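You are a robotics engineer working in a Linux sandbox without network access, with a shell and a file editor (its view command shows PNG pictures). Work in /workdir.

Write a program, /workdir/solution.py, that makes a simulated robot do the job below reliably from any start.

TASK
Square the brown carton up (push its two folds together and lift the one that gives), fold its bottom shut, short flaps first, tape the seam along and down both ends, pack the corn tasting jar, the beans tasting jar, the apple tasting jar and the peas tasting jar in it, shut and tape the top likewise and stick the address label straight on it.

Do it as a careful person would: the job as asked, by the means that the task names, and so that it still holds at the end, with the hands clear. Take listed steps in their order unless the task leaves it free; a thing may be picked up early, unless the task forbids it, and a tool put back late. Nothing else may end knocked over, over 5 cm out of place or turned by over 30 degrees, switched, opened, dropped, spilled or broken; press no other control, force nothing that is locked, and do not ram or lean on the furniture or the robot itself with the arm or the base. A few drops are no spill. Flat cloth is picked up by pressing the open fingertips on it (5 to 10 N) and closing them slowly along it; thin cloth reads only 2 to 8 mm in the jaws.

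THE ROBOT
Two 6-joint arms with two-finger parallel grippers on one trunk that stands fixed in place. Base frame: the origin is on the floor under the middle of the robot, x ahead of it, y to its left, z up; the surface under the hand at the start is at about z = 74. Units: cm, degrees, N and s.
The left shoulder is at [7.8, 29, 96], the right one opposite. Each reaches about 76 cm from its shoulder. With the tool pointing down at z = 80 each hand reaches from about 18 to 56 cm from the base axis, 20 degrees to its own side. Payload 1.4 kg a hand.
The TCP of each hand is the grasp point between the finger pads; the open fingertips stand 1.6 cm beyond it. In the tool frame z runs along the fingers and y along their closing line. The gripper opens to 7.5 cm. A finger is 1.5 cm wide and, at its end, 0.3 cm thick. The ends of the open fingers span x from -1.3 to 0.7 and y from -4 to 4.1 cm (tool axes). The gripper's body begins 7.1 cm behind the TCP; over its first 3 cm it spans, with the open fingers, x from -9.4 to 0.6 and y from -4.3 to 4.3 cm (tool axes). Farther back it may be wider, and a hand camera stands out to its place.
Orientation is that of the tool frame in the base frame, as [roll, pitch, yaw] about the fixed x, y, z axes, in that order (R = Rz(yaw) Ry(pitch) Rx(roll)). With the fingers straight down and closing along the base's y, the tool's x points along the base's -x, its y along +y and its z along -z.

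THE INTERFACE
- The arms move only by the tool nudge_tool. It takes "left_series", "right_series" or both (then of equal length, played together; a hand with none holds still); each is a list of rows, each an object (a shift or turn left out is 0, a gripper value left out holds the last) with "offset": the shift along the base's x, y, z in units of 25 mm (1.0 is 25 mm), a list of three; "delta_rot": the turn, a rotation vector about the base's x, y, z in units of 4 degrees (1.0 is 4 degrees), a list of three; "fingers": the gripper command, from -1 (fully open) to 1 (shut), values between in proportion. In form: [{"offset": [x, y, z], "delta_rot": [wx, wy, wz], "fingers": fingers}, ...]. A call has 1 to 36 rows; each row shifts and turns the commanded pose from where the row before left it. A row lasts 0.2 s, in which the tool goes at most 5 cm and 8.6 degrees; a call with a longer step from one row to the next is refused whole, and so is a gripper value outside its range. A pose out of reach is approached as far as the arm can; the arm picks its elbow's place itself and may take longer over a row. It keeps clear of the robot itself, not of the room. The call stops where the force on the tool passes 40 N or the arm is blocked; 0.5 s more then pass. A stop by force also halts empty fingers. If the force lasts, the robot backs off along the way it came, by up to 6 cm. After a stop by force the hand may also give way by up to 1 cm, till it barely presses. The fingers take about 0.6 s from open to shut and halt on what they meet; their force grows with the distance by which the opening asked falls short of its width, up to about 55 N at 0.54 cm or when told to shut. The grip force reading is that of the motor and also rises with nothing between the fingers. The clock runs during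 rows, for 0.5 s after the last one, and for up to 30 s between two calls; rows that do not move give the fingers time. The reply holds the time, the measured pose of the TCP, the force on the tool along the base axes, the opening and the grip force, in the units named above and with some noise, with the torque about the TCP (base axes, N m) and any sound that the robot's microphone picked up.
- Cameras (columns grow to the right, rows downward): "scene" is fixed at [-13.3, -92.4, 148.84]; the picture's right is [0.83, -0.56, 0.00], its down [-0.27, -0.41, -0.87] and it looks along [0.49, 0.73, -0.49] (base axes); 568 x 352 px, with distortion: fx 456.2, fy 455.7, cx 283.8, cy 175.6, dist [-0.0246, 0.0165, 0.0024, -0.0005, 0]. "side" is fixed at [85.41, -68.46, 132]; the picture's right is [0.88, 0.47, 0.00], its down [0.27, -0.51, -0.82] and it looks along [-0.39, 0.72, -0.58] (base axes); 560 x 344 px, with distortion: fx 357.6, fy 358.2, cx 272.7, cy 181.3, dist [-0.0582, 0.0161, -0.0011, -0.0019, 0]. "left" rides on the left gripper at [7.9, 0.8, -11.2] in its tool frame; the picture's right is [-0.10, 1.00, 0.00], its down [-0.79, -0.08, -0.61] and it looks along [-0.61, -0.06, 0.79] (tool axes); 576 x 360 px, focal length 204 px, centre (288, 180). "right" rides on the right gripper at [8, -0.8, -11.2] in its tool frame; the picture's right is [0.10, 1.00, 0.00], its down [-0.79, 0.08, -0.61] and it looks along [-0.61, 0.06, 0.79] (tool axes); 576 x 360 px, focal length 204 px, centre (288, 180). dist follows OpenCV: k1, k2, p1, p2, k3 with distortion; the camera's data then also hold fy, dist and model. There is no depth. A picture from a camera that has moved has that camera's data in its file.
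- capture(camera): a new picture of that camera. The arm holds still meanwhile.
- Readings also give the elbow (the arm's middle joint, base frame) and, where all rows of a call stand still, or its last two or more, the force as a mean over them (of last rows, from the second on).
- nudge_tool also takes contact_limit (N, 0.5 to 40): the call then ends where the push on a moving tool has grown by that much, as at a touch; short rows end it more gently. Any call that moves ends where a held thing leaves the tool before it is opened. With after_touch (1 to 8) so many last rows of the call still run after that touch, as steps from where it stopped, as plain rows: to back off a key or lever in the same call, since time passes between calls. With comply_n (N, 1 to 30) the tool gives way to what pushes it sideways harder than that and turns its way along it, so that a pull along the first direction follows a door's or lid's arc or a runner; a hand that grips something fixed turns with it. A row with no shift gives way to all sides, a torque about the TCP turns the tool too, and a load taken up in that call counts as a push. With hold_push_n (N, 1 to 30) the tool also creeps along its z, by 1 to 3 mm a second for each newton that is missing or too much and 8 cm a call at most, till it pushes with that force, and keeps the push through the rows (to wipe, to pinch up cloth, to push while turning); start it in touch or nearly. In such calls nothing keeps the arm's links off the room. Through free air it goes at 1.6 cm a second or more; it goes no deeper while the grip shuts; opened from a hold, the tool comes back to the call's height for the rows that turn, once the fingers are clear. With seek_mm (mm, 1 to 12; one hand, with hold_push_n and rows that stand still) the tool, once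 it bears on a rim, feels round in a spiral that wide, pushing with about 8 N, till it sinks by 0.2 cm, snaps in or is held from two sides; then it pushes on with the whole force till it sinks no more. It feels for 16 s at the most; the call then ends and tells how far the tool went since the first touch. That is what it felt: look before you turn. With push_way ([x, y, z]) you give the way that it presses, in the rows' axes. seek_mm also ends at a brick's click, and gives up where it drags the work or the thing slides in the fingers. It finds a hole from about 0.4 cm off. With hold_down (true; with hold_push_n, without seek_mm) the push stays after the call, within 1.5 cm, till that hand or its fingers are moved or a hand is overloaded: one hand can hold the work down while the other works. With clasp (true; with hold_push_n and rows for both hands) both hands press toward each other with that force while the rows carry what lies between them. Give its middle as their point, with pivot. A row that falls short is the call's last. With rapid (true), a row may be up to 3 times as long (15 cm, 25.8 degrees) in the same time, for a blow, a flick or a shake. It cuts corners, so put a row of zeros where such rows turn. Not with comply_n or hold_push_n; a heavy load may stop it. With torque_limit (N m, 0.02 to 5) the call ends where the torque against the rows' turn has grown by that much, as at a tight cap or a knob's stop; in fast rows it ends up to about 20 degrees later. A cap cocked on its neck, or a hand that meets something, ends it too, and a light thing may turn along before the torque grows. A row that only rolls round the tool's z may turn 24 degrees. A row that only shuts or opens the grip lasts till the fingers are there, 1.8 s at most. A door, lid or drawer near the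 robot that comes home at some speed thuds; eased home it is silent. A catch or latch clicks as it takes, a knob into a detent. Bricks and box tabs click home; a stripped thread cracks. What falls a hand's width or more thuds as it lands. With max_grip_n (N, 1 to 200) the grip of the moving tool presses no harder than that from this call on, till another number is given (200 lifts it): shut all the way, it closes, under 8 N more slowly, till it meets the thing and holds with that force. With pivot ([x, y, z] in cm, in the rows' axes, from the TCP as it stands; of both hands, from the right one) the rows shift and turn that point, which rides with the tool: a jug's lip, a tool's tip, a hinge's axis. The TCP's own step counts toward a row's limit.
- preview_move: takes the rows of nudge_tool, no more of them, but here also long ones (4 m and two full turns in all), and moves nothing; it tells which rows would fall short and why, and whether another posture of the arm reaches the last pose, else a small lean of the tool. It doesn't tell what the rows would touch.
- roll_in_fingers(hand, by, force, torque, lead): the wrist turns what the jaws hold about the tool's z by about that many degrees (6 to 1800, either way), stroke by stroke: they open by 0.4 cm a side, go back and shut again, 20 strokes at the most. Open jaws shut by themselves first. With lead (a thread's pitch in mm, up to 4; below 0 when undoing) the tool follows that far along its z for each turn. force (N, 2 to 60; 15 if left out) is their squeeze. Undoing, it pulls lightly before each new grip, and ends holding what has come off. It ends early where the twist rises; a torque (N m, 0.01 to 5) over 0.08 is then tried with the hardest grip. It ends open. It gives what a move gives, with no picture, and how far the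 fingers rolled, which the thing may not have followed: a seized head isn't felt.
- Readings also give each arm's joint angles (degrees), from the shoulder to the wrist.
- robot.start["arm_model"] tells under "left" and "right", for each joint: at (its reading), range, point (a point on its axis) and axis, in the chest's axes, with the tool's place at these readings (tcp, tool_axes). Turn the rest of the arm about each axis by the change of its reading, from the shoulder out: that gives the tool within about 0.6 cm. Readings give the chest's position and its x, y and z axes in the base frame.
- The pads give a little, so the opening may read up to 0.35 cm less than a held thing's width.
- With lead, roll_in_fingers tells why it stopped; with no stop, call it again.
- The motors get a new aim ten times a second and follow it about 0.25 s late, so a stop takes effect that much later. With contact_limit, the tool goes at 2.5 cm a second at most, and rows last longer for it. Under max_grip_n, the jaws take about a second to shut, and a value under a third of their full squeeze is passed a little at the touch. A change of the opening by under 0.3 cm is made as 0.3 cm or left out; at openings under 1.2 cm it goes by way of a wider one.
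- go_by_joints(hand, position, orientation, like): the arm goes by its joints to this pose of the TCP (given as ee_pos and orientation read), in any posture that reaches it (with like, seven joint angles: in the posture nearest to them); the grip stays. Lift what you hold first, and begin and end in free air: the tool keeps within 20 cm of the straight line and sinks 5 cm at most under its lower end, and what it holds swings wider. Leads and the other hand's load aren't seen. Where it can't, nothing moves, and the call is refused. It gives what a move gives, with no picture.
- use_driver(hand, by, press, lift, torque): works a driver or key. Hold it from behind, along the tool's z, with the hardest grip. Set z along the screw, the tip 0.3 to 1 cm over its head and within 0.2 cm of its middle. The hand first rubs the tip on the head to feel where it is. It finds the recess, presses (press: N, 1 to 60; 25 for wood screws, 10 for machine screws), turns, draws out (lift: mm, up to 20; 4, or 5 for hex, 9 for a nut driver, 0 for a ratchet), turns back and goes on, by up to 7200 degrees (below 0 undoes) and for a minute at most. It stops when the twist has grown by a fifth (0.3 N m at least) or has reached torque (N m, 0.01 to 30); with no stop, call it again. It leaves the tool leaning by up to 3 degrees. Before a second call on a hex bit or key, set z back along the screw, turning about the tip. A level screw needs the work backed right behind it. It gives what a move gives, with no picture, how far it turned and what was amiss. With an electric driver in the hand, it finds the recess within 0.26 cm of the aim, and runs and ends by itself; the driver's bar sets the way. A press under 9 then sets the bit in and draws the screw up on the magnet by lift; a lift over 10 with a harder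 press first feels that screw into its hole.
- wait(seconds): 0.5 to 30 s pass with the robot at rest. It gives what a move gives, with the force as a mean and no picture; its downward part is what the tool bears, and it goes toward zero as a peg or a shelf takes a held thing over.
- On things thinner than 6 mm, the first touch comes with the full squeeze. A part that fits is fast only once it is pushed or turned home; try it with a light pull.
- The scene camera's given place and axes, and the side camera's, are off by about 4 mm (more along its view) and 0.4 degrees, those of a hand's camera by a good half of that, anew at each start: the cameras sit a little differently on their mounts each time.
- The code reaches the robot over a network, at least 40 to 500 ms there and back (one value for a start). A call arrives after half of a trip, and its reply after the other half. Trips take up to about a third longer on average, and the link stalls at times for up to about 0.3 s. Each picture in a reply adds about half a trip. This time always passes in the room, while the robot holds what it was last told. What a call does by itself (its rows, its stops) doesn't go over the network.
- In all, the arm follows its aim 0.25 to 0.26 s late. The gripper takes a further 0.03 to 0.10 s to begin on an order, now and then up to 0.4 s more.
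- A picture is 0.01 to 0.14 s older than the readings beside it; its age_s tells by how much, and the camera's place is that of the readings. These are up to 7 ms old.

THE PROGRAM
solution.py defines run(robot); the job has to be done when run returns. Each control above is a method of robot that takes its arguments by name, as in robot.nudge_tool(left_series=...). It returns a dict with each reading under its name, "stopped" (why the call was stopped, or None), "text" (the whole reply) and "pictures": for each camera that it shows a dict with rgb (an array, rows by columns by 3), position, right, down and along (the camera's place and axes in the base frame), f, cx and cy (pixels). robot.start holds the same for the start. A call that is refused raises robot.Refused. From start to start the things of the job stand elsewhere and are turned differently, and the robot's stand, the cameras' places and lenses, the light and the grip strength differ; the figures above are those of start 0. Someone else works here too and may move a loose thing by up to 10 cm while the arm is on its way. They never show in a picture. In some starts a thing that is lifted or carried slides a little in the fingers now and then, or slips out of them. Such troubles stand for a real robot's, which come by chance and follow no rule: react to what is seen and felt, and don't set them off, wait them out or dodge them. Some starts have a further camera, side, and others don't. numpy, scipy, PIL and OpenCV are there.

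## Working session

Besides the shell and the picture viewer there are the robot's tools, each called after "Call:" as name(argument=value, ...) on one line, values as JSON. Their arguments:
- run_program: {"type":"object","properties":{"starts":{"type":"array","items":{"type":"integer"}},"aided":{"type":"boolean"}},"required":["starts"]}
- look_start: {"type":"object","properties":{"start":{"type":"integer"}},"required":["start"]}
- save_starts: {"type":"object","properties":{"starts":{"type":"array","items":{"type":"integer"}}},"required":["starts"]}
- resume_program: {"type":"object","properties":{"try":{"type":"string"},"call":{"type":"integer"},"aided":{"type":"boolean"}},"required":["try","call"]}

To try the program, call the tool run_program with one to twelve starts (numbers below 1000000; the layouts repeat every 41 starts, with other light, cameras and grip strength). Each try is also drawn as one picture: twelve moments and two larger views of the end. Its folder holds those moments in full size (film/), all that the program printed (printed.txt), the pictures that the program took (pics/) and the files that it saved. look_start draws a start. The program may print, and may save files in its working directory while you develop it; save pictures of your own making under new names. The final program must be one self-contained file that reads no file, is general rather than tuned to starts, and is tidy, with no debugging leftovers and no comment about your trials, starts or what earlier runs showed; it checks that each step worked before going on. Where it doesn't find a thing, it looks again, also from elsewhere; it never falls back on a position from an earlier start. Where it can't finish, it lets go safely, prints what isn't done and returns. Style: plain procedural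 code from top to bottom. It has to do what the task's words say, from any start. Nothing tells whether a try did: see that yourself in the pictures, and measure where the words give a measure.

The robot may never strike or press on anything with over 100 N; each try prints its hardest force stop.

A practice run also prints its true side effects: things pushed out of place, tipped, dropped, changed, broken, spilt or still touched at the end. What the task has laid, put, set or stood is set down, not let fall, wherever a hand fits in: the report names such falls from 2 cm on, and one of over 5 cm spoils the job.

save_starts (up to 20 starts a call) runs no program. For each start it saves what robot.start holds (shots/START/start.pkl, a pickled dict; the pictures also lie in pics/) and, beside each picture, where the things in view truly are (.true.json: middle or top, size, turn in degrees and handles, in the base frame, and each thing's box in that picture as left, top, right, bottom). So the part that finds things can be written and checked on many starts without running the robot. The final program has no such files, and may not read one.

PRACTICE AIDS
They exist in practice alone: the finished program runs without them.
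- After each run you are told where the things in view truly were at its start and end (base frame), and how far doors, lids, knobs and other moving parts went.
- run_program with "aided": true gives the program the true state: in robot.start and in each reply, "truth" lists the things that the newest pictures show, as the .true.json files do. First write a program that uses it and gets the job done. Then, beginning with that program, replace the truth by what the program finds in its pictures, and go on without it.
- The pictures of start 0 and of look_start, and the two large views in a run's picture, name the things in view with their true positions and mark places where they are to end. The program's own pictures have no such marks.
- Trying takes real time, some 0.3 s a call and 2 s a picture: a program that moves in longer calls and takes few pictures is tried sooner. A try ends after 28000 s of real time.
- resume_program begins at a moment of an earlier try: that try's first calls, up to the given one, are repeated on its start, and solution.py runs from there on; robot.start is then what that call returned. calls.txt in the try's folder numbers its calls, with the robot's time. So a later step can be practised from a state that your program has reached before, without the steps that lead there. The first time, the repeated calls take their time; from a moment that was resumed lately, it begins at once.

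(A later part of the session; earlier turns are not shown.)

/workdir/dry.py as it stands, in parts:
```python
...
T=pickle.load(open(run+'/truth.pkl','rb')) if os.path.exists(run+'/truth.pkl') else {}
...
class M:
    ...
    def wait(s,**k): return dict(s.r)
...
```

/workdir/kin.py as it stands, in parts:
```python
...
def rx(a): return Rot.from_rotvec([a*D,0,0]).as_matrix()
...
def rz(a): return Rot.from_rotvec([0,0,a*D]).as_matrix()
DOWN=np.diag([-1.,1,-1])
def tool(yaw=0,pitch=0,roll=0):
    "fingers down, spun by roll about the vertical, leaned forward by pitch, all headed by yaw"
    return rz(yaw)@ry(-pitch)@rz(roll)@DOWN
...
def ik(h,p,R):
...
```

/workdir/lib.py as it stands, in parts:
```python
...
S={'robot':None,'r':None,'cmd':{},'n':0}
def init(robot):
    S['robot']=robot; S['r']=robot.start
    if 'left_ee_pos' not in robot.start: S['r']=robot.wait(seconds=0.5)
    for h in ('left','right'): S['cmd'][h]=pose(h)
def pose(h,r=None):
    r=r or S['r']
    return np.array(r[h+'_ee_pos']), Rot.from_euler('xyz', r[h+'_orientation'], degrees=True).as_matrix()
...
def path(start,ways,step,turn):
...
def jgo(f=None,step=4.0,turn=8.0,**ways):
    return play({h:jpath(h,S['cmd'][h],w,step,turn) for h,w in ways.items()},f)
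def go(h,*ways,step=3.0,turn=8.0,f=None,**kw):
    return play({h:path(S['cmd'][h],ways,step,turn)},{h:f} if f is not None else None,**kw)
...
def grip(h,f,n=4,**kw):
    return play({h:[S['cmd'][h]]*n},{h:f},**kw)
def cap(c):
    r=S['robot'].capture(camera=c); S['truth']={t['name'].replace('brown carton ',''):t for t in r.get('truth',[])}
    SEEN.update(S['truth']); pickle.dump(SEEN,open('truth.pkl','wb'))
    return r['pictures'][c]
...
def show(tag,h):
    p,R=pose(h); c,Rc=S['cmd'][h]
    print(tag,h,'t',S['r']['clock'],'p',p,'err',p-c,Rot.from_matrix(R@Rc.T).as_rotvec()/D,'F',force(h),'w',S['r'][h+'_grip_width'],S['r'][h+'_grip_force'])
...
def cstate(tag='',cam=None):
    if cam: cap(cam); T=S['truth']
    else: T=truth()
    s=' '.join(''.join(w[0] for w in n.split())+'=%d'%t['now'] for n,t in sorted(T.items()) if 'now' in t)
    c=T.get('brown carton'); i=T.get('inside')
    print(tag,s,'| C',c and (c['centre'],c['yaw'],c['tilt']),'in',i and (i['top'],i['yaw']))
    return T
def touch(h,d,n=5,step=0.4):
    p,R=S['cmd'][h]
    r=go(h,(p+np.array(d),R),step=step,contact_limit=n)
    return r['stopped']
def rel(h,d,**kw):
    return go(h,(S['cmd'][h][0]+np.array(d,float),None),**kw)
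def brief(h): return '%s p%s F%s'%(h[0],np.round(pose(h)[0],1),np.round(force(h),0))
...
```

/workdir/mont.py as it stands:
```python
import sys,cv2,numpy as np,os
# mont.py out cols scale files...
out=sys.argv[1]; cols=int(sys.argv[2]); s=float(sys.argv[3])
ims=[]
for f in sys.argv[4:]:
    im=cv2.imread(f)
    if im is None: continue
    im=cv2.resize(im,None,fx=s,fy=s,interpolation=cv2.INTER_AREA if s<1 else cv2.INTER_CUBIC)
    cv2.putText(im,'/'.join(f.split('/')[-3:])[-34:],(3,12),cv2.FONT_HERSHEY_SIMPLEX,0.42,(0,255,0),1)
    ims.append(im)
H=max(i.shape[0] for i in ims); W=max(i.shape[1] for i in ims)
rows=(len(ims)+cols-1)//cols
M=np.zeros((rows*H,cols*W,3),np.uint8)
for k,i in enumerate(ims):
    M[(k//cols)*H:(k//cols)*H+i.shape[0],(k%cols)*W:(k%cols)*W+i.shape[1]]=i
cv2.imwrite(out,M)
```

Call:
resume_program(try="021_start13", call=16)

```text
start 13: the program ran to its end; ended at 73 s after 24 calls; force stops 0; side effects: gift left is still touched; gift gun is still touched; picture: runs/022_start13/film.png
truly, at the start (base frame, cm): brown carton middle [32.4, 1.0, 74.2], turned -92.0 degrees; corn tasting jar middle [22.3, 36.4, 77.9], turned -96.0 degrees; brown carton inside top [28.4, 1.1, 81.1], turned -92.0 degrees; beans tasting jar middle [21.3, 27.4, 77.9], turned -96.0 degrees; apple tasting jar middle [30.9, 35.4, 77.9], turned -96.0 degrees; peas tasting jar middle [29.9, 26.5, 77.9], turned -96.0 degrees; address label middle [45.7, 21.6, 81.5], turned -101.0 degrees; brown carton left bottom flap middle [24.9, 4.0, 74.8], turned to 0.0 degrees (shut 90.0, open 0.0); brown carton left wall middle [32.5, 3.7, 74.8], turned to 2.0 degrees (shut 90.0, open 0.0); brown carton front bottom flap middle [24.4, 1.3, 74.2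], turned to 0.0 degrees (shut 90.0, open 0.0); brown carton left top flap middle [40.1, 3.4, 74.8], turned to 0.0 degrees (shut 90.0, open 0.0); brown carton back bottom flap middle [23.9, -12.2, 75.0], turned to 0.0 degrees (shut 90.0, open 0.0); brown carton back wall middle [31.9, -12.5, 75.0], turned to 178.0 degrees (shut 90.0, open 0.0); brown carton front top flap middle [40.4, 0.7, 74.2], turned to 0.0 degrees (shut 90.0, open 0.0); tasting jar board middle [26.1, 31.4, 74.4], turned -96.0 degrees; brown carton back top flap middle [39.9, -12.8, 75.0], turned to 0.0 degrees (shut 90.0, open 0.0)
truly, at the end (base frame, cm): brown carton middle [35.0, -6.3, 74.2], turned -93.0 degrees; corn tasting jar middle [22.3, 36.4, 77.9], turned -96.0 degrees; brown carton inside top [31.0, -6.1, 81.1], turned -93.0 degrees; beans tasting jar middle [21.3, 27.4, 77.9], turned -96.0 degrees; apple tasting jar middle [30.9, 35.4, 77.9], turned -96.0 degrees; peas tasting jar middle [29.9, 26.5, 77.9], turned -96.0 degrees; address label middle [45.7, 21.6, 81.5], turned -101.0 degrees; brown carton left wall middle [35.1, -3.5, 74.8], turned to 2.0 degrees (shut 90.0, open 0.0); brown carton left top flap middle [42.7, -3.9, 74.8], turned to 0.0 degrees (shut 90.0, open 0.0); red tape gun middle [43.4, -17.1, 97.4], turned -14.0 degrees; brown carton front top flap middle [43.0, -6.6, 74.2], turned to 0.1 degrees (shut 90.0, open 0.0); brown carton left bottom flap middle [27.5, -3.2, 74.8], turned to 0.0 degrees (shut 90.0, open 0.0); brown carton front bottom flap middle [27.0, -5.9, 74.2], turned to 0.0 degrees (shut 90.0, open 0.0); brown carton back wall middle [34.4, -19.8, 75.0], turned to 178.0 degrees (shut 90.0, open 0.0); brown carton back top flap middle [42.4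, -20.1, 75.0], turned to 0.0 degrees (shut 90.0, open 0.0); brown carton back bottom flap middle [26.4, -19.4, 75.0], turned to 0.5 degrees (shut 90.0, open 0.0)
truly, parts that move: brown carton left bottom flap turns from 90 (shut) to 0 (open) degrees: 0 at the start, 0 to 0 on the way, 0 at the end; brown carton left wall turns from 90 (shut) to 0 (open) degrees: 2 at the start, 2 to 2 on the way, 2 at the end; brown carton front bottom flap turns from 90 (shut) to 0 (open) degrees: 0 at the start, 0 to 0 on the way, 0 at the end; brown carton left top flap turns from 90 (shut) to 0 (open) degrees: 0 at the start, 0 to 0 on the way, 0 at the end; brown carton back bottom flap turns from 90 (shut) to 0 (open) degrees: 0 at the start, 0 to 0.5 on the way, 0.5 at the end; brown carton back wall turns from 90 (shut) to 0 (open) degrees: 178 at the start, 178 to 178 on the way, 178 at the end; brown carton front top flap turns from 90 (shut) to 0 (open) degrees: 0 at the start, 0 to 0.1 on the way, 0.1 at the end; brown carton back top flap turns from 90 (shut) to 0 (open) degrees: 0 at the start, 0 to 0 on the way, 0 at the end
30 r p[ 29.8 -14.4  95.1] F[ 0. -0. 12.] [-0.39, -0.86, -0.1]
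   r p[ 26.8 -14.9  94.8] F[2. 1. 7.] [-0.02, -0.91, 0.03]
   r p[ 23.5 -15.7  94.7] F[ 1. -0.  9.] [-0.06, -1.11, 0.02]
  up r p[ 22.8 -15.9  98.6] F[ 1. -1. -4.] [-0.05, 0.27, 0.04]
jreach right [ 40.01 -17.66 101.5 ] [-6.2  31.51 85.65 88.63 33.73 59.83]
  NOTE 47.1 ["right hand out of reach, approached as far as the arm can: row 5 (row 5: the arm would meet the robot's body; short by 1.4 cm and 4.0 degrees)"]
  NOTE 47.9 ["right hand out of reach, approached as far as the arm can: row 1 (row 1: the arm would meet the robot's body; short by 0.4 cm and 0.0 degrees)"]
  NOTE 48.7 ["right hand out of reach, approached as far as the arm can: row 1 (row 1: the arm would meet the robot's body; short by 0.3 cm and 1.0 degrees)"]
60 r p[ 22.1 -22.4  94.8] F[-1.  0. -4.] [0.0, 0.26, -0.02]
  NOTE 52.1 ["right hand out of reach, approached as far as the arm can: row 1 (row 1: the arm would meet the robot's body; short by 0.5 cm and 0.0 degrees)"]
   r p[ 22.1 -22.4  94.8] F[-1.  2. -4.] [-0.01, 0.3, -0.04]
  NOTE 52.9 ["right hand out of reach, approached as far as the arm can: row 1 (row 1: the arm would meet the robot's body; short by 0.5 cm and 0.0 degrees)"]
   r p[ 22.1 -22.4  94.8] F[-1.  1. -3.] [0.01, 0.28, -0.01]
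  up r p[ 22.5 -22.2  99.5] F[-0. -2. -6.] [-0.06, 0.3, 0.02]
  NOTE 57.9 ['right hand out of reach, approached as far as the arm can: row 9 (row 9: joint 4 at its end (1 is at the shoulder); short by 2.4 cm and 3.0 degrees)']
20 r p[ 33.  -17.6  98.1] F[-0. -1. -4.] [0.04, 0.15, -0.02]
   r p[ 36.4 -17.1  97.8] F[-2.  0. -3.] [-0.02, 0.15, 0.04]
   r p[ 39.9 -16.4  97.8] F[-3.  0. -5.] [0.01, 0.12, 0.0]
  up r p[ 40.2 -16.1 102.8] F[ 0.  1. -4.] [0.02, 0.17, 0.0]
```

```bash
cd /workdir; python3 mont.py tmp/a.png 2 1.5 $(ls runs/022*/pics/*scene.png | tail -4)
```

```text
(no output)
```

View /workdir/tmp/a.png

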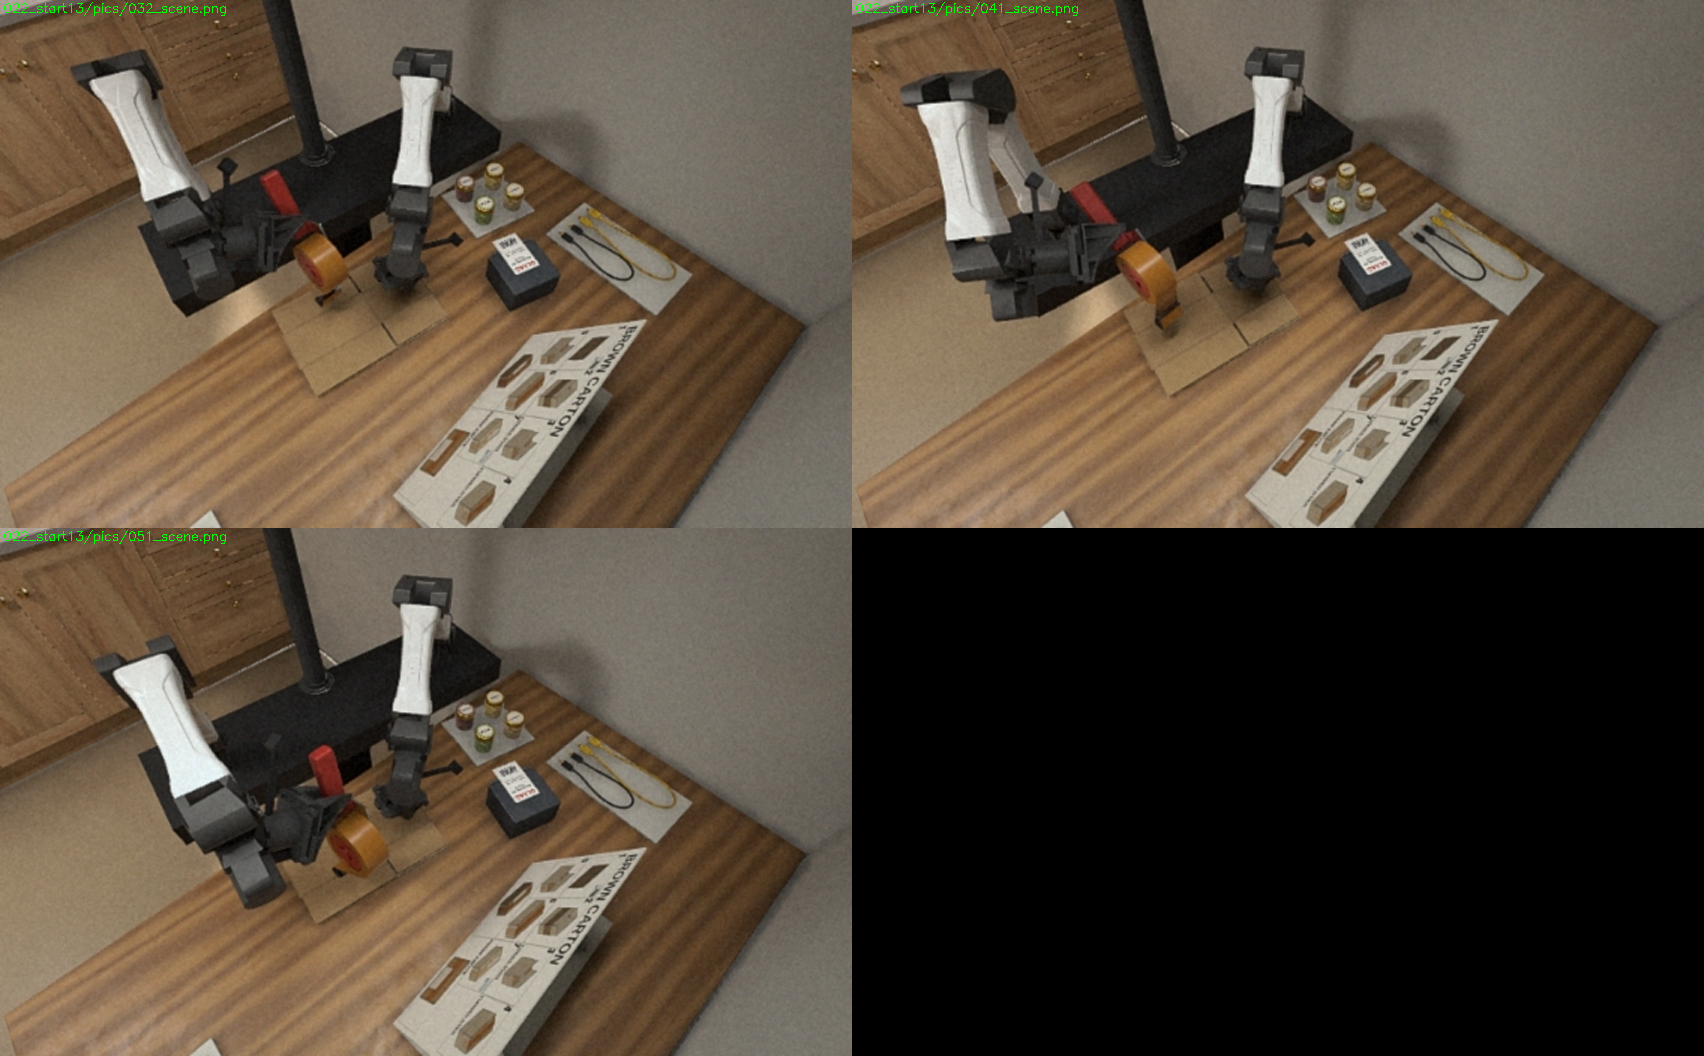

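```bash
cd /workdir; cat > solution.py <<'E'
import sys; sys.path.insert(0,'/workdir')
from lib import *
def run(robot):
    init(robot)
    go('left',(pose('left')[0]+np.array([0,4,3]),None),(pose('left')[0]+np.array([0,6,14]),None))
    jgo(left=[([30,24,97],tool())],f={'left':-1})
    cap('scene'); T=S['truth']; c=np.array(T['back wall']['centre']); yaw=T['inside']['yaw']; print(c,yaw)
    jgo(right=[([34,-28,95],tool(yaw+90)),(c+5*Z,tool(yaw+90))],f={'right':-1})
    touch('right',[0,0,-5],3); rel('right',[0,0,-0.35]); print(brief('right'))
    p=S['cmd']['right'][0]
    go('right',([38,-8,p[2]],tool(100)),step=1,turn=5); print(brief('right'))
    rel('right',5*Z); jgo(right=[([36,-30,95],tool(10))]); T=cstate('turned','scene')
    f=T['back bottom flap']; print(f,T['back wall'])
    ax=np.array(f['axis']); piv=np.array(f['pivot']); out=np.array(f['centre'])-piv; out[2]=0; out/=np.linalg.norm(out)
    yaw=np.arctan2(out[1],out[0])/D+90
    R=rz(yaw)@rx(68)@DOWN; d=R[:,2]
    g=piv+out*2.5+0.8*Z
    jgo(right=[(g+out*9+2*Z,R)]); go('right',(g,R),step=1.5); grip('right',1,6,max_grip_n=20); show('pinch','right'); cstate('pinched','scene')
    for a,dz in ((45,3),(20,5),(0,7)):
        go('right',(g+dz*Z+out*(-0.0),rz(yaw)@rx(a)@DOWN),step=1,turn=4); print(brief('right'),end=''); T=cstate('a%d'%a,'scene'); print(T['brown carton'])
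    cap('side')
E
python3 dry.py 016 26
```

```text
dry: (5, "RuntimeError('reach left row 5/6 [ 28.03  42.96 113.92] q [-26.21  19.82  41.21 119.06  89.82 -26.21]')")
```

```bash
cd /workdir; python3 dry.py 015 26
```

```text
dry: (18, "RuntimeError('jreach right [ 15.8  -11.96  77.8 ] [ 112.16   45.59  149.12   30.31  148.   -130.28]')")
```

Call:
resume_program(try="015_start13", call=26, aided=true)

```text
start 13: the program crashed; ended at 47 s after 3 calls; force stops 0; side effects: none; picture: runs/023_start13/film.png
truly, at the start (base frame, cm): brown carton middle [32.4, 1.0, 74.2], turned -92.0 degrees; corn tasting jar middle [22.3, 36.4, 77.9], turned -96.0 degrees; brown carton inside top [28.4, 1.1, 81.1], turned -92.0 degrees; beans tasting jar middle [21.3, 27.4, 77.9], turned -96.0 degrees; apple tasting jar middle [30.9, 35.4, 77.9], turned -96.0 degrees; peas tasting jar middle [29.9, 26.5, 77.9], turned -96.0 degrees; address label middle [45.7, 21.6, 81.5], turned -101.0 degrees; brown carton left bottom flap middle [24.9, 4.0, 74.8], turned to 0.0 degrees (shut 90.0, open 0.0); brown carton left wall middle [32.5, 3.7, 74.8], turned to 2.0 degrees (shut 90.0, open 0.0); brown carton front bottom flap middle [24.4, 1.3, 74.2], turned to 0.0 degrees (shut 90.0, open 0.0); brown carton left top flap middle [40.1, 3.4, 74.8], turned to 0.0 degrees (shut 90.0, open 0.0); brown carton back bottom flap middle [23.9, -12.2, 75.0], turned to 0.0 degrees (shut 90.0, open 0.0); brown carton back wall middle [31.9, -12.5, 75.0], turned to 178.0 degrees (shut 90.0, open 0.0); brown carton front top flap middle [40.4, 0.7, 74.2], turned to 0.0 degrees (shut 90.0, open 0.0); tasting jar board middle [26.1, 31.4, 74.4], turned -96.0 degrees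; brown carton back top flap middle [39.9, -12.8, 75.0], turned to 0.0 degrees (shut 90.0, open 0.0)
truly, at the end (base frame, cm): brown carton middle [34.7, -6.6, 74.2], turned -93.0 degrees; corn tasting jar middle [22.3, 36.4, 77.9], turned -96.0 degrees; beans tasting jar middle [21.3, 27.4, 77.9], turned -96.0 degrees; apple tasting jar middle [30.9, 35.4, 77.9], turned -96.0 degrees; peas tasting jar middle [29.9, 26.5, 77.9], turned -96.0 degrees; address label middle [45.4, 22.4, 81.5], turned -105.0 degrees; brown carton right wall middle [34.1, -17.4, 81.0], turned to 80.1 degrees (shut 90.0, open 0.0); brown carton right top flap middle [41.7, -17.8, 81.0], turned to -0.0 degrees (shut 90.0, open 0.0); brown carton right bottom flap middle [26.5, -17.0, 81.0], turned to -0.0 degrees (shut 90.0, open 0.0); brown carton back wall middle [34.5, -8.9, 87.8], turned to 99.9 degrees (shut 90.0, open 0.0); brown carton back top flap middle [42.5, -9.3, 87.9], turned to -0.5 degrees (shut 90.0, open 0.0); brown carton back bottom flap middle [26.5, -8.5, 87.8], turned to 0.0 degrees (shut 90.0, open 0.0); red tape gun middle [40.4, -43.9, 76.9], turned -4.0 degrees; tasting jar board middle [26.1, 31.4, 74.4], turned -96.0 degrees; brown carton left bottom flap middle [27.5, 2.3, 81.1], turned to 0.0 degrees (shut 90.0, open 0.0); label feeder middle [48.6, 21.6, 77.7], turned -105.0 degrees
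truly, parts that move: brown carton left bottom flap turns from 90 (shut) to 0 (open) degrees: 0 at the start, 0 to 0 on the way, 0 at the end; brown carton left wall turns from 90 (shut) to 0 (open) degrees: 2 at the start, 2 to 80.1 on the way, 80.1 at the end; brown carton front bottom flap turns from 90 (shut) to 0 (open) degrees: 0 at the start, 0 to 0 on the way, 0 at the end; brown carton left top flap turns from 90 (shut) to 0 (open) degrees: 0 at the start, 0 to 1.3 on the way, 1.3 at the end; brown carton back bottom flap turns from 90 (shut) to 0 (open) degrees: 0 at the start, 0 to 0 on the way, 0 at the end; brown carton back wall turns from 90 (shut) to 0 (open) degrees: 178 at the start, 99.9 to 178 on the way, 99.9 at the end; brown carton front top flap turns from 90 (shut) to 0 (open) degrees: 0 at the start, 0 to 0 on the way, 0 at the end; brown carton back top flap turns from 90 (shut) to 0 (open) degrees: 0 at the start, -0.5 to 0 on the way, -0.5 at the end
Traceback (most recent call last):
  File "solution.py", line 7, in run
    cap('scene'); T=S['truth']; c=np.array(T['back wall']['centre']); yaw=T['inside']['yaw']; print(c,yaw)
                                                                          ~^^^^^^^^^^
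KeyError: 'inside'
```

```bash
cd /workdir; cat >> lib.py <<'E'
CS={'shear':90.}
def carton(tag='',cams=('scene','side'),T=None):
    "true middle O and axes (a: left to right wall, b: front to back wall, c: bottom to top) of the squared carton"
    if T is None:
        T={}
        for c in cams: cap(c); T.update(S['truth'])
    for n in ('left wall','right wall','back wall'):
        if n in T: CS['shear']=T[n]['now'] if n!='back wall' else 180-T[n]['now']
    k=np.cos(CS['shear']*D)*6.8; s=np.sin(CS['shear']*D)
    W={'front':(-k,-6.9*s,4.55),'back':(k,6.9*s,4.55),'left':(-9.7,0,4.2),'right':(9.7,0,4.2)}
    A=[];B=[]
    for w,(a,b,h) in W.items():
        n='brown carton' if w=='front' else w+' wall'
        if n in T: A.append([a,0,b]); B.append(T[n]['centre'])
        for e,sg in (('top',1),('bottom',-1)):
            n='%s %s flap'%(w,e)
            if n in T: A.append([a,sg*h,b]); B.append(T[n]['pivot'])
    A=np.array(A);B=np.array(B)
    M=Rot.align_vectors(B-B.mean(0),A-A.mean(0))[0].as_matrix(); O=B.mean(0)-M@A.mean(0)
    fl=lambda e:' '.join(w[0]+'%d'%round(T['%s %s flap'%(w,e)]['now']) for w in ('left','right','front','back') if '%s %s flap'%(w,e) in T)
    print(tag,'O',O.round(1),'a',M[:,0].round(2),'c',M[:,1].round(2),'sh %.0f'%CS['shear'],'B:',fl('bottom'),'T:',fl('top'))
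    CS.update(O=O,a=M[:,0],c=M[:,1],b=M[:,2],T=T)
    return O,M[:,0],M[:,2],M[:,1]
def az(v): return np.arctan2(v[1],v[0])/D
def dirn(a): return rz(a)[:,0]
E
cat > solution.py <<'E'
import sys; sys.path.insert(0,'/workdir')
from lib import *
def run(robot):
    init(robot)
    go('left',(pose('left')[0]+np.array([-3,1,1]),None),(pose('left')[0]+np.array([-3,3,16]),None))
    jgo(left=[([30,24,97],tool())],f={'left':-1})
    O,a,b,c=carton('start'); yaw=az(c)
    jgo(right=[([34,-28,95],tool(yaw)),(O+12*Z,tool(yaw))],f={'right':-1})
    touch('right',[0,0,-5],3); rel('right',[0,0,-0.35]); print(brief('right'))
    p=S['cmd']['right'][0]
    go('right',([38,-8,p[2]],tool(100)),step=1,turn=5); print(brief('right'))
    rel('right',5*Z); jgo(right=[([36,-30,95],tool(10))]); O,a,b,c=carton('turned')
    piv=O+6.8*b-4.55*c+a*1.2; out=-c; yaw=az(c)-90
    R=rz(yaw)@rx(68)@DOWN; d=R[:,2]
    g=piv+out*2.5+0.8*Z
    jgo(right=[(g+out*9+2*Z,R)]); go('right',(g,R),step=1.5); grip('right',1,6,max_grip_n=20); show('pinch','right'); carton('pinched')
    for a,dz in ((45,3),(20,5),(0,7)):
        go('right',(g+dz*Z+out*(-0.0),rz(yaw)@rx(a)@DOWN),step=1,turn=4); print(brief('right'),end=''); carton('a%d'%a)
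E
python3 dry.py 023 26
```

```text
dry: (5, "RuntimeError('reach left row 7/8 [ 25.03  39.96 115.92] q [-23.14  13.37  43.99 122.72  89.82 -23.14]')")
```

Call:
resume_program(try="015_start13", call=26, aided=true)

```text
start 13: the program crashed; ended at 63 s after 12 calls; force stops 0; side effects: none; picture: runs/024_start13/film.png
truly, at the start (base frame, cm): brown carton middle [32.4, 1.0, 74.2], turned -92.0 degrees; corn tasting jar middle [22.3, 36.4, 77.9], turned -96.0 degrees; brown carton inside top [28.4, 1.1, 81.1], turned -92.0 degrees; beans tasting jar middle [21.3, 27.4, 77.9], turned -96.0 degrees; apple tasting jar middle [30.9, 35.4, 77.9], turned -96.0 degrees; peas tasting jar middle [29.9, 26.5, 77.9], turned -96.0 degrees; address label middle [45.7, 21.6, 81.5], turned -101.0 degrees; brown carton left bottom flap middle [24.9, 4.0, 74.8], turned to 0.0 degrees (shut 90.0, open 0.0); brown carton left wall middle [32.5, 3.7, 74.8], turned to 2.0 degrees (shut 90.0, open 0.0); brown carton front bottom flap middle [24.4, 1.3, 74.2], turned to 0.0 degrees (shut 90.0, open 0.0); brown carton left top flap middle [40.1, 3.4, 74.8], turned to 0.0 degrees (shut 90.0, open 0.0); brown carton back bottom flap middle [23.9, -12.2, 75.0], turned to 0.0 degrees (shut 90.0, open 0.0); brown carton back wall middle [31.9, -12.5, 75.0], turned to 178.0 degrees (shut 90.0, open 0.0); brown carton front top flap middle [40.4, 0.7, 74.2], turned to 0.0 degrees (shut 90.0, open 0.0); tasting jar board middle [26.1, 31.4, 74.4], turned -96.0 degrees; brown carton back top flap middle [39.9, -12.8, 75.0], turned to 0.0 degrees (shut 90.0, open 0.0)
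truly, at the end (base frame, cm): brown carton middle [34.6, -6.6, 74.2], turned -93.0 degrees; corn tasting jar middle [22.3, 36.4, 77.9], turned -96.0 degrees; beans tasting jar middle [21.3, 27.4, 77.9], turned -96.0 degrees; apple tasting jar middle [30.9, 35.4, 77.9], turned -96.0 degrees; peas tasting jar middle [29.9, 26.5, 77.9], turned -96.0 degrees; address label middle [45.7, 21.6, 81.5], turned -101.0 degrees; brown carton right wall middle [34.1, -18.3, 80.7], turned to 72.1 degrees (shut 90.0, open 0.0); brown carton right top flap middle [41.7, -18.7, 80.7], turned to -0.0 degrees (shut 90.0, open 0.0); brown carton back wall middle [34.4, -10.7, 87.4], turned to 107.9 degrees (shut 90.0, open 0.0); brown carton right bottom flap middle [26.5, -17.9, 80.7], turned to -0.0 degrees (shut 90.0, open 0.0); brown carton back top flap middle [42.4, -11.1, 87.4], turned to 0.1 degrees (shut 90.0, open 0.0); brown carton back bottom flap middle [26.4, -10.3, 87.4], turned to 0.0 degrees (shut 90.0, open 0.0); red tape gun middle [40.4, -43.9, 76.9], turned -4.0 degrees; tasting jar board middle [26.1, 31.4, 74.4], turned -96.0 degrees; label feeder middle [49.0, 21.0, 77.7], turned -101.0 degrees; brown carton left bottom flap middle [27.4, 1.4, 80.9], turned to 0.0 degrees (shut 90.0, open 0.0)
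truly, parts that move: brown carton left bottom flap turns from 90 (shut) to 0 (open) degrees: 0 at the start, 0 to 0 on the way, 0 at the end; brown carton left wall turns from 90 (shut) to 0 (open) degrees: 2 at the start, 2 to 80.1 on the way, 72.1 at the end; brown carton front bottom flap turns from 90 (shut) to 0 (open) degrees: 0 at the start, 0 to 0 on the way, 0 at the end; brown carton left top flap turns from 90 (shut) to 0 (open) degrees: 0 at the start, 0 to 1.3 on the way, 1.3 at the end; brown carton back bottom flap turns from 90 (shut) to 0 (open) degrees: 0 at the start, 0 to 0 on the way, 0 at the end; brown carton back wall turns from 90 (shut) to 0 (open) degrees: 178 at the start, 99.9 to 178 on the way, 107.9 at the end; brown carton front top flap turns from 90 (shut) to 0 (open) degrees: 0 at the start, 0 to 0.1 on the way, 0.1 at the end; brown carton back top flap turns from 90 (shut) to 0 (open) degrees: 0 at the start, -0.5 to 0.1 on the way, 0.1 at the end
start O [34.6 -7.7 81. ] a [-0.05 -1.   -0.  ] c [ 1.   -0.05 -0.  ] sh 80 B: l0 r0 b0 T: r0 b0
r p[34.6 -7.6 89.7] F[ 2. -1.  5.]
r p[37.9 -8.2 89.4] F[1. 1. 1.]
turned O [34.5 -8.6 80.8] a [-0.05 -1.   -0.01] c [ 1.   -0.05 -0.  ] sh 72 B: l0 r0 b0 T: r0 b0
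Traceback (most recent call last):
  File "solution.py", line 16, in run
    jgo(right=[(g+out*9+2*Z,R)]); go('right',(g,R),step=1.5); grip('right',1,6,max_grip_n=20); show('pinch','right'); carton('pinched')
    ~~~^^^^^^^^^^^^^^^^^^^^^^^^^
  File "/workdir/lib.py", line 63, in jgo
    return play({h:jpath(h,S['cmd'][h],w,step,turn) for h,w in ways.items()},f)
                   ~~~~~^^^^^^^^^^^^^^^^^^^^^^^^^^^
  File "/workdir/lib.py", line 55, in jpath
    if m<0: raise RuntimeError('jreach %s %s %s'%(h,p,q))
            ^^^^^^^^^^^^^^^^^^^^^^^^^^^^^^^^^^^^^^^^^^^^^
RuntimeError: jreach right [18.45 -9.08 90.42] [ 100.4     5.98  147.2    56.14  154.55 -148.12]
```

```bash
cd /workdir; python3 - <<'E'
from kin import *
np.set_printoptions(precision=0,suppress=True)
for h in ('right','left'):
 for x in (27.5,33):
  for roll in (90,-90):
    for th in (50,):
      for back in (0,6):
        R=tool(0,th,roll); p=np.array([x-back,-10,88.5+back*.2]); q,m=ik(h,p,R); print(h,x,roll,back,q,round(m))
      R=tool(0,0,roll); q,m=ik(h,[x+10,-10,96],R); print('    vertical',q,round(m))
E
```

```text
right 27.5 90 0 [ 70.   4. 140.  14. 136. -29.] 35
right 27.5 90 6 [ 84.   2. 137.  33. 140. -10.] 38
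    vertical [ 38.  29.  73.  78.  90. -52.] 10
right 27.5 -90 0 [ 61. -17. 159.   7. 132. 139.] -21
right 27.5 -90 6 [ 80. -20. 156.  33. 139. 165.] -47
    vertical [ 26.  18.  89.  74.  90. 116.] 2
right 33 90 0 [ 60.   8. 137.   4. 131. -42.] 38
right 33 90 6 [ 71.   2. 138.  19. 137. -28.] 37
    vertical [ 33.  41.  53.  86.  90. -57.] 2
right 33 -90 0 [ 48.  -9. 155.  -5. 124. 125.] -7
right 33 -90 6 [ 62. -20. 157.  13. 133. 141.] -23
    vertical [ 23.  29.  72.  79.  90. 113.] 5
left 27.5 90 0 [ 76.  25. 111.  28. 138. 159.] -41
left 27.5 90 6 [ 86.  25. 108.  42. 140. 173.] -55
    vertical [ 48.  58.  22. 100.  90. 138.] -20
left 27.5 -90 0 [ 79.  43.  81.  43. 139. -17.] 39
left 27.5 -90 6 [ 86.  43.  79.  54. 140.  -6.] 34
    vertical None -31
left 33 90 0 [ 68.  27. 109.  20. 135. 148.] -30
left 33 90 6 [ 77.  24. 110.  31. 138. 160.] -42
    vertical None -17
left 33 -90 0 [ 72.  44.  80.  36. 137. -27.] 41
left 33 -90 6 [ 79.  42.  80.  45. 139. -16.] 39
    vertical None -47
```

```bash
cd /workdir; cat > solution.py <<'E'
import sys; sys.path.insert(0,'/workdir')
from lib import *
def run(robot):
    init(robot)
    go('left',(pose('left')[0]+np.array([-3,1,1]),None),(pose('left')[0]+np.array([-3,3,16]),None))
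    jgo(left=[([30,24,97],tool())],f={'left':-1})
    O,a,b,c=carton('start'); yaw=az(c)
    piv=O+6.8*b-4.55*c+a*1.2; out=-c
    R=tool(yaw,55,90)
    g=piv+out*2.5+1.2*Z
    jgo(right=[([26,-20,98],tool(yaw,30,90)),(g+out*6.5+2.5*Z,R)],f={'right':-1}); go('right',(g,R),step=1.5); carton('around'); grip('right',1,6,max_grip_n=20); show('pinch','right'); carton('pinched')
    for a,dz,dx in ((40,4,2),(20,6,5),(0,8,8)):
        go('right',(g+dz*Z+c*dx,tool(yaw,a,90)),step=1,turn=4); print(brief('right'),end=''); carton('a%d'%a)
    go('right',([41,-15,96],tool(10)),step=2,turn=6); carton('yawed')
    touch('right',[0,0,-6],2.5); show('down','right'); carton('down')
E
python3 dry.py 015 26
```

```text
dry: ok
```

Call:
resume_program(try="015_start13", call=26, aided=true)

```text
start 13: the program ran to its end; ended at 71 s after 26 calls; force stops 0; side effects: gift back bottom is still touched; picture: runs/025_start13/film.png
truly, at the start (base frame, cm): brown carton middle [32.4, 1.0, 74.2], turned -92.0 degrees; corn tasting jar middle [22.3, 36.4, 77.9], turned -96.0 degrees; brown carton inside top [28.4, 1.1, 81.1], turned -92.0 degrees; beans tasting jar middle [21.3, 27.4, 77.9], turned -96.0 degrees; apple tasting jar middle [30.9, 35.4, 77.9], turned -96.0 degrees; peas tasting jar middle [29.9, 26.5, 77.9], turned -96.0 degrees; address label middle [45.7, 21.6, 81.5], turned -101.0 degrees; brown carton left bottom flap middle [24.9, 4.0, 74.8], turned to 0.0 degrees (shut 90.0, open 0.0); brown carton left wall middle [32.5, 3.7, 74.8], turned to 2.0 degrees (shut 90.0, open 0.0); brown carton front bottom flap middle [24.4, 1.3, 74.2], turned to 0.0 degrees (shut 90.0, open 0.0); brown carton left top flap middle [40.1, 3.4, 74.8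], turned to 0.0 degrees (shut 90.0, open 0.0); brown carton back bottom flap middle [23.9, -12.2, 75.0], turned to 0.0 degrees (shut 90.0, open 0.0); brown carton back wall middle [31.9, -12.5, 75.0], turned to 178.0 degrees (shut 90.0, open 0.0); brown carton front top flap middle [40.4, 0.7, 74.2], turned to 0.0 degrees (shut 90.0, open 0.0); tasting jar board middle [26.1, 31.4, 74.4], turned -96.0 degrees; brown carton back top flap middle [39.9, -12.8, 75.0], turned to 0.0 degrees (shut 90.0, open 0.0)
truly, at the end (base frame, cm): brown carton middle [41.5, -2.7, 85.1], turned -170.0 degrees; corn tasting jar middle [22.3, 36.4, 77.9], turned -96.0 degrees; brown carton inside top [42.5, -8.4, 90.6], turned -170.0 degrees; beans tasting jar middle [21.3, 27.4, 77.9], turned -96.0 degrees; apple tasting jar middle [30.9, 35.4, 77.9], turned -96.0 degrees; peas tasting jar middle [29.9, 26.5, 77.9], turned -96.0 degrees; address label middle [45.7, 21.6, 81.5], turned -101.0 degrees; brown carton back bottom flap middle [41.1, -15.1, 96.2], turned to -13.2 degrees (shut 90.0, open 0.0); brown carton back wall middle [41.3, -16.2, 88.3], turned to 100.6 degrees (shut 90.0, open 0.0); brown carton right bottom flap middle [31.5, -9.3, 94.1], turned to -0.0 degrees (shut 90.0, open 0.0); brown carton right wall middle [31.9, -11.1, 86.7], turned to 79.4 degrees (shut 90.0, open 0.0); brown carton left bottom flap middle [50.6, -6.0, 94.1], turned to 0.0 degrees (shut 90.0, open 0.0); brown carton front bottom flap middle [41.1, -0.8, 92.9], turned to 0.0 degrees (shut 90.0, open 0.0); brown carton back top flap middle [41.7, -18.1, 80.5], turned to -0.5 degrees (shut 90.0, open 0.0); brown carton left wall middle [50.9, -7.8, 86.7], turned to 79.4 degrees (shut 90.0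, open 0.0); brown carton right top flap middle [32.2, -12.8, 79.3], turned to -0.0 degrees (shut 90.0, open 0.0)
truly, parts that move: brown carton left bottom flap turns from 90 (shut) to 0 (open) degrees: 0 at the start, 0 to 0 on the way, 0 at the end; brown carton left wall turns from 90 (shut) to 0 (open) degrees: 2 at the start, 2 to 80.1 on the way, 79.4 at the end; brown carton front bottom flap turns from 90 (shut) to 0 (open) degrees: 0 at the start, 0 to 0 on the way, 0 at the end; brown carton left top flap turns from 90 (shut) to 0 (open) degrees: 0 at the start, 0 to 1.3 on the way, 1.3 at the end; brown carton back bottom flap turns from 90 (shut) to 0 (open) degrees: 0 at the start, -37.2 to 0 on the way, -13.2 at the end; brown carton back wall turns from 90 (shut) to 0 (open) degrees: 178 at the start, 99.9 to 178 on the way, 100.6 at the end; brown carton front top flap turns from 90 (shut) to 0 (open) degrees: 0 at the start, 0 to 0 on the way, 0 at the end; brown carton back top flap turns from 90 (shut) to 0 (open) degrees: 0 at the start, -0.5 to 0 on the way, -0.5 at the end
start O [34.6 -7.7 81. ] a [-0.05 -1.   -0.  ] c [ 1.   -0.05 -0.  ] sh 80 B: l0 r0 b0 T: r0 b0
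around O [34.6 -7.7 81. ] a [-0.05 -1.   -0.  ] c [ 1.   -0.05  0.  ] sh 80 B: l0 r0 f0 b0 T: l1 r0 b0
pinch right t 60.1 p [28.03 -8.93 90.07] err [ 0.54 -0.39  1.05] [-0.89 -2.95 -1.02] F [-0.7  0.7  2.3] w 0.35 18.6
pinched O [35.4 -7.9 81.3] a [-0.06 -1.   -0.  ] c [ 1.   -0.06 -0.07] sh 78 B: l0 r0 f0 b-24 T: l1 r0 b0
r p[30.  -8.8 93.7] F[ 0. -1.  1.]a40 O [35.  -7.2 83.3] a [-0.06 -1.   -0.  ] c [ 0.95 -0.06 -0.3 ] sh 75 B: l0 r0 f0 b-27 T: r0 b0
r p[33.2 -9.  95.7] F[ 0. -1.  1.]a20 O [35.9 -7.1 84.5] a [-0.08 -1.   -0.  ] c [ 0.89 -0.07 -0.45] sh 73 B: l0 r0 f0 b-37 T: r0 b0
r p[35.6 -9.  97.1] F[-2. -1. -3.]a0 O [31.  -5.8 87.3] a [-0.07 -1.   -0.  ] c [ 0.3  -0.02 -0.95] sh 69 B: l0 r0 f0 b-16 T: r0 b0
yawed O [41.4 -9.4 86.7] a [-0.98 -0.18  0.  ] c [ 0.04 -0.23 -0.97] sh 80 B: l0 r0 f0 b-13 T: r0 b0
down right t 70.6 p [ 40.48 -15.15  96.15] err [0. 0. 0.] [0. 0. 0.] F [-0.8 -0.1 -0.8] w 0.3 16.9
down O [41.4 -9.4 86.7] a [-0.99 -0.17 -0.  ] c [ 0.04 -0.23 -0.97] sh 79 B: l0 r0 f0 b-13 T: r0 b0
```

```bash
cd /workdir; python3 mont.py tmp/a.png 3 1.1 $(ls runs/025*/pics/*scene.png | tail -7) $(ls runs/025*/pics/*side.png | tail -2)
```

```text
(no output)
```

View /workdir/tmp/a.png

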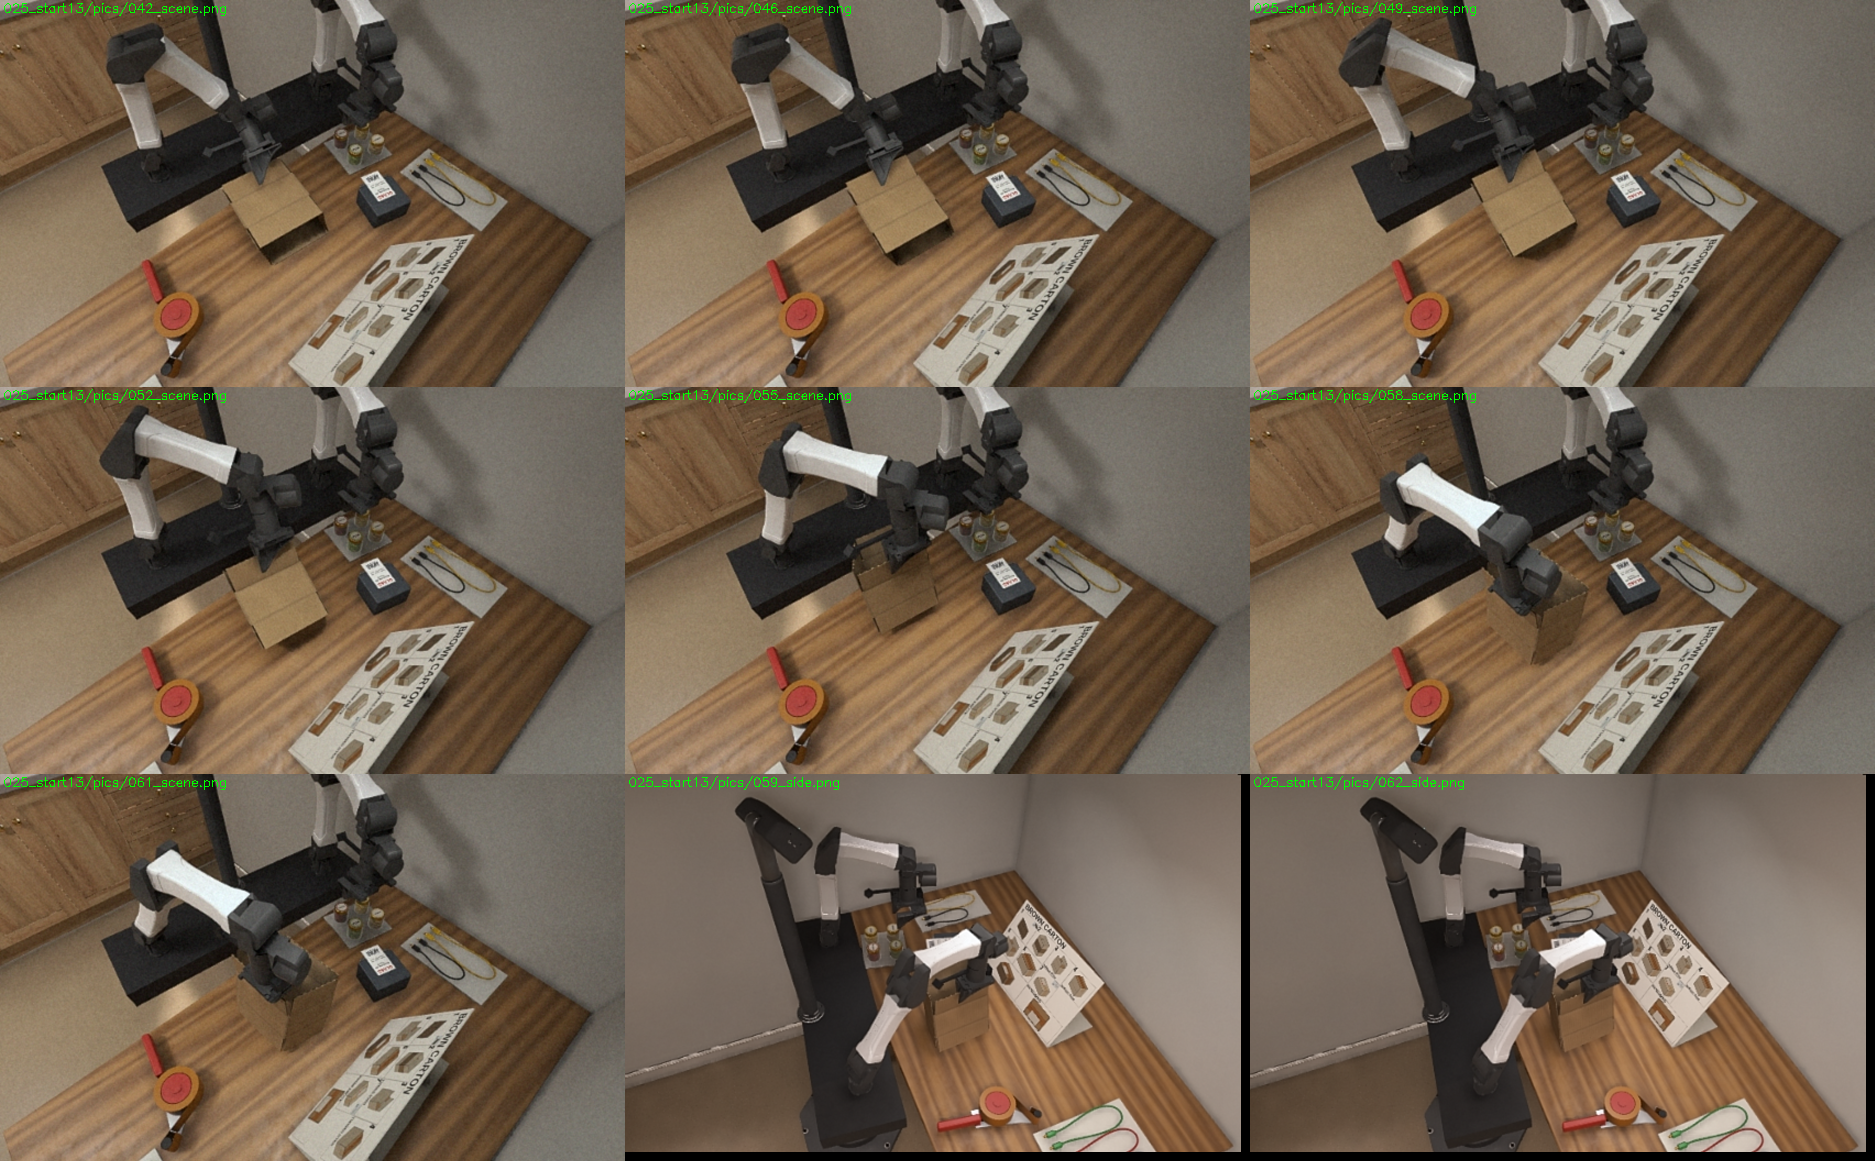

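```bash
cd /workdir; tail -5 runs/025*/calls.txt; cat > solution.py <<'E'
import sys; sys.path.insert(0,'/workdir')
from lib import *
def run(robot):
    init(robot)
    go('right',([39,-16,96.5],rz(10)@rx(14)@DOWN),step=1,turn=4); O,a,b,c=carton('lean')
    rel('right',[0,0,85.35-O[2]],step=0.5); O,a,b,c=carton('down')
    p=S['cmd']['right'][0]; hinge=O+6.9*b-4.55*c; hinge+=a*((p-hinge)@a)
    M=Rot.from_rotvec(-a*30*D).as_matrix()
    go('right',(hinge+M@(p-hinge),M@S['cmd']['right'][1]),step=1,turn=4); O,a,b,c=carton('out'); print(brief('right'))
    R=tool(az(a)+90,20); tip=1.6*R[:,2]
    H=O+9.7*a-4.2*c-0.8*b
    P=lambda t,r=5.2:(H+r*(np.cos(t*D)*Z-np.sin(t*D)*a)+0.5*(np.cos(t*D)*a+np.sin(t*D)*Z)-tip,R)
    jgo(left=[(P(-25)[0]+np.array([0,8,5]),R),P(-25)],f={'left':1})
    for t0,t1 in ((-25,30),(30,60),(60,90)):
        go('left',*[P(t) for t in np.arange(t0+5,t1+1,5.)],step=1); print(brief('left'),end=' '); carton('t%d'%t1)
    go('left',(P(90)[0]+5*Z-2*a,R)); carton('rel90')
    go('left',P(50,6))
    for t0,t1 in ((50,115),(115,135),(135,155)):
        go('left',*[P(t) for t in np.arange(t0+5,t1+1,5.)],step=1); print(brief('left'),end=' '); carton('t%d'%t1)
    go('left',(P(155)[0]-5*a,R),(P(155)[0]-5*a+9*Z,R)); carton('rel')
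    S['r']=robot.wait(seconds=20); carton('later')
E
python3 dry.py 025 49
```

```text
48 69.4 s capture
49 69.5 s capture
50 70.6 s nudge_tool
51 70.7 s capture
52 70.8 s capture
dry: ok
```

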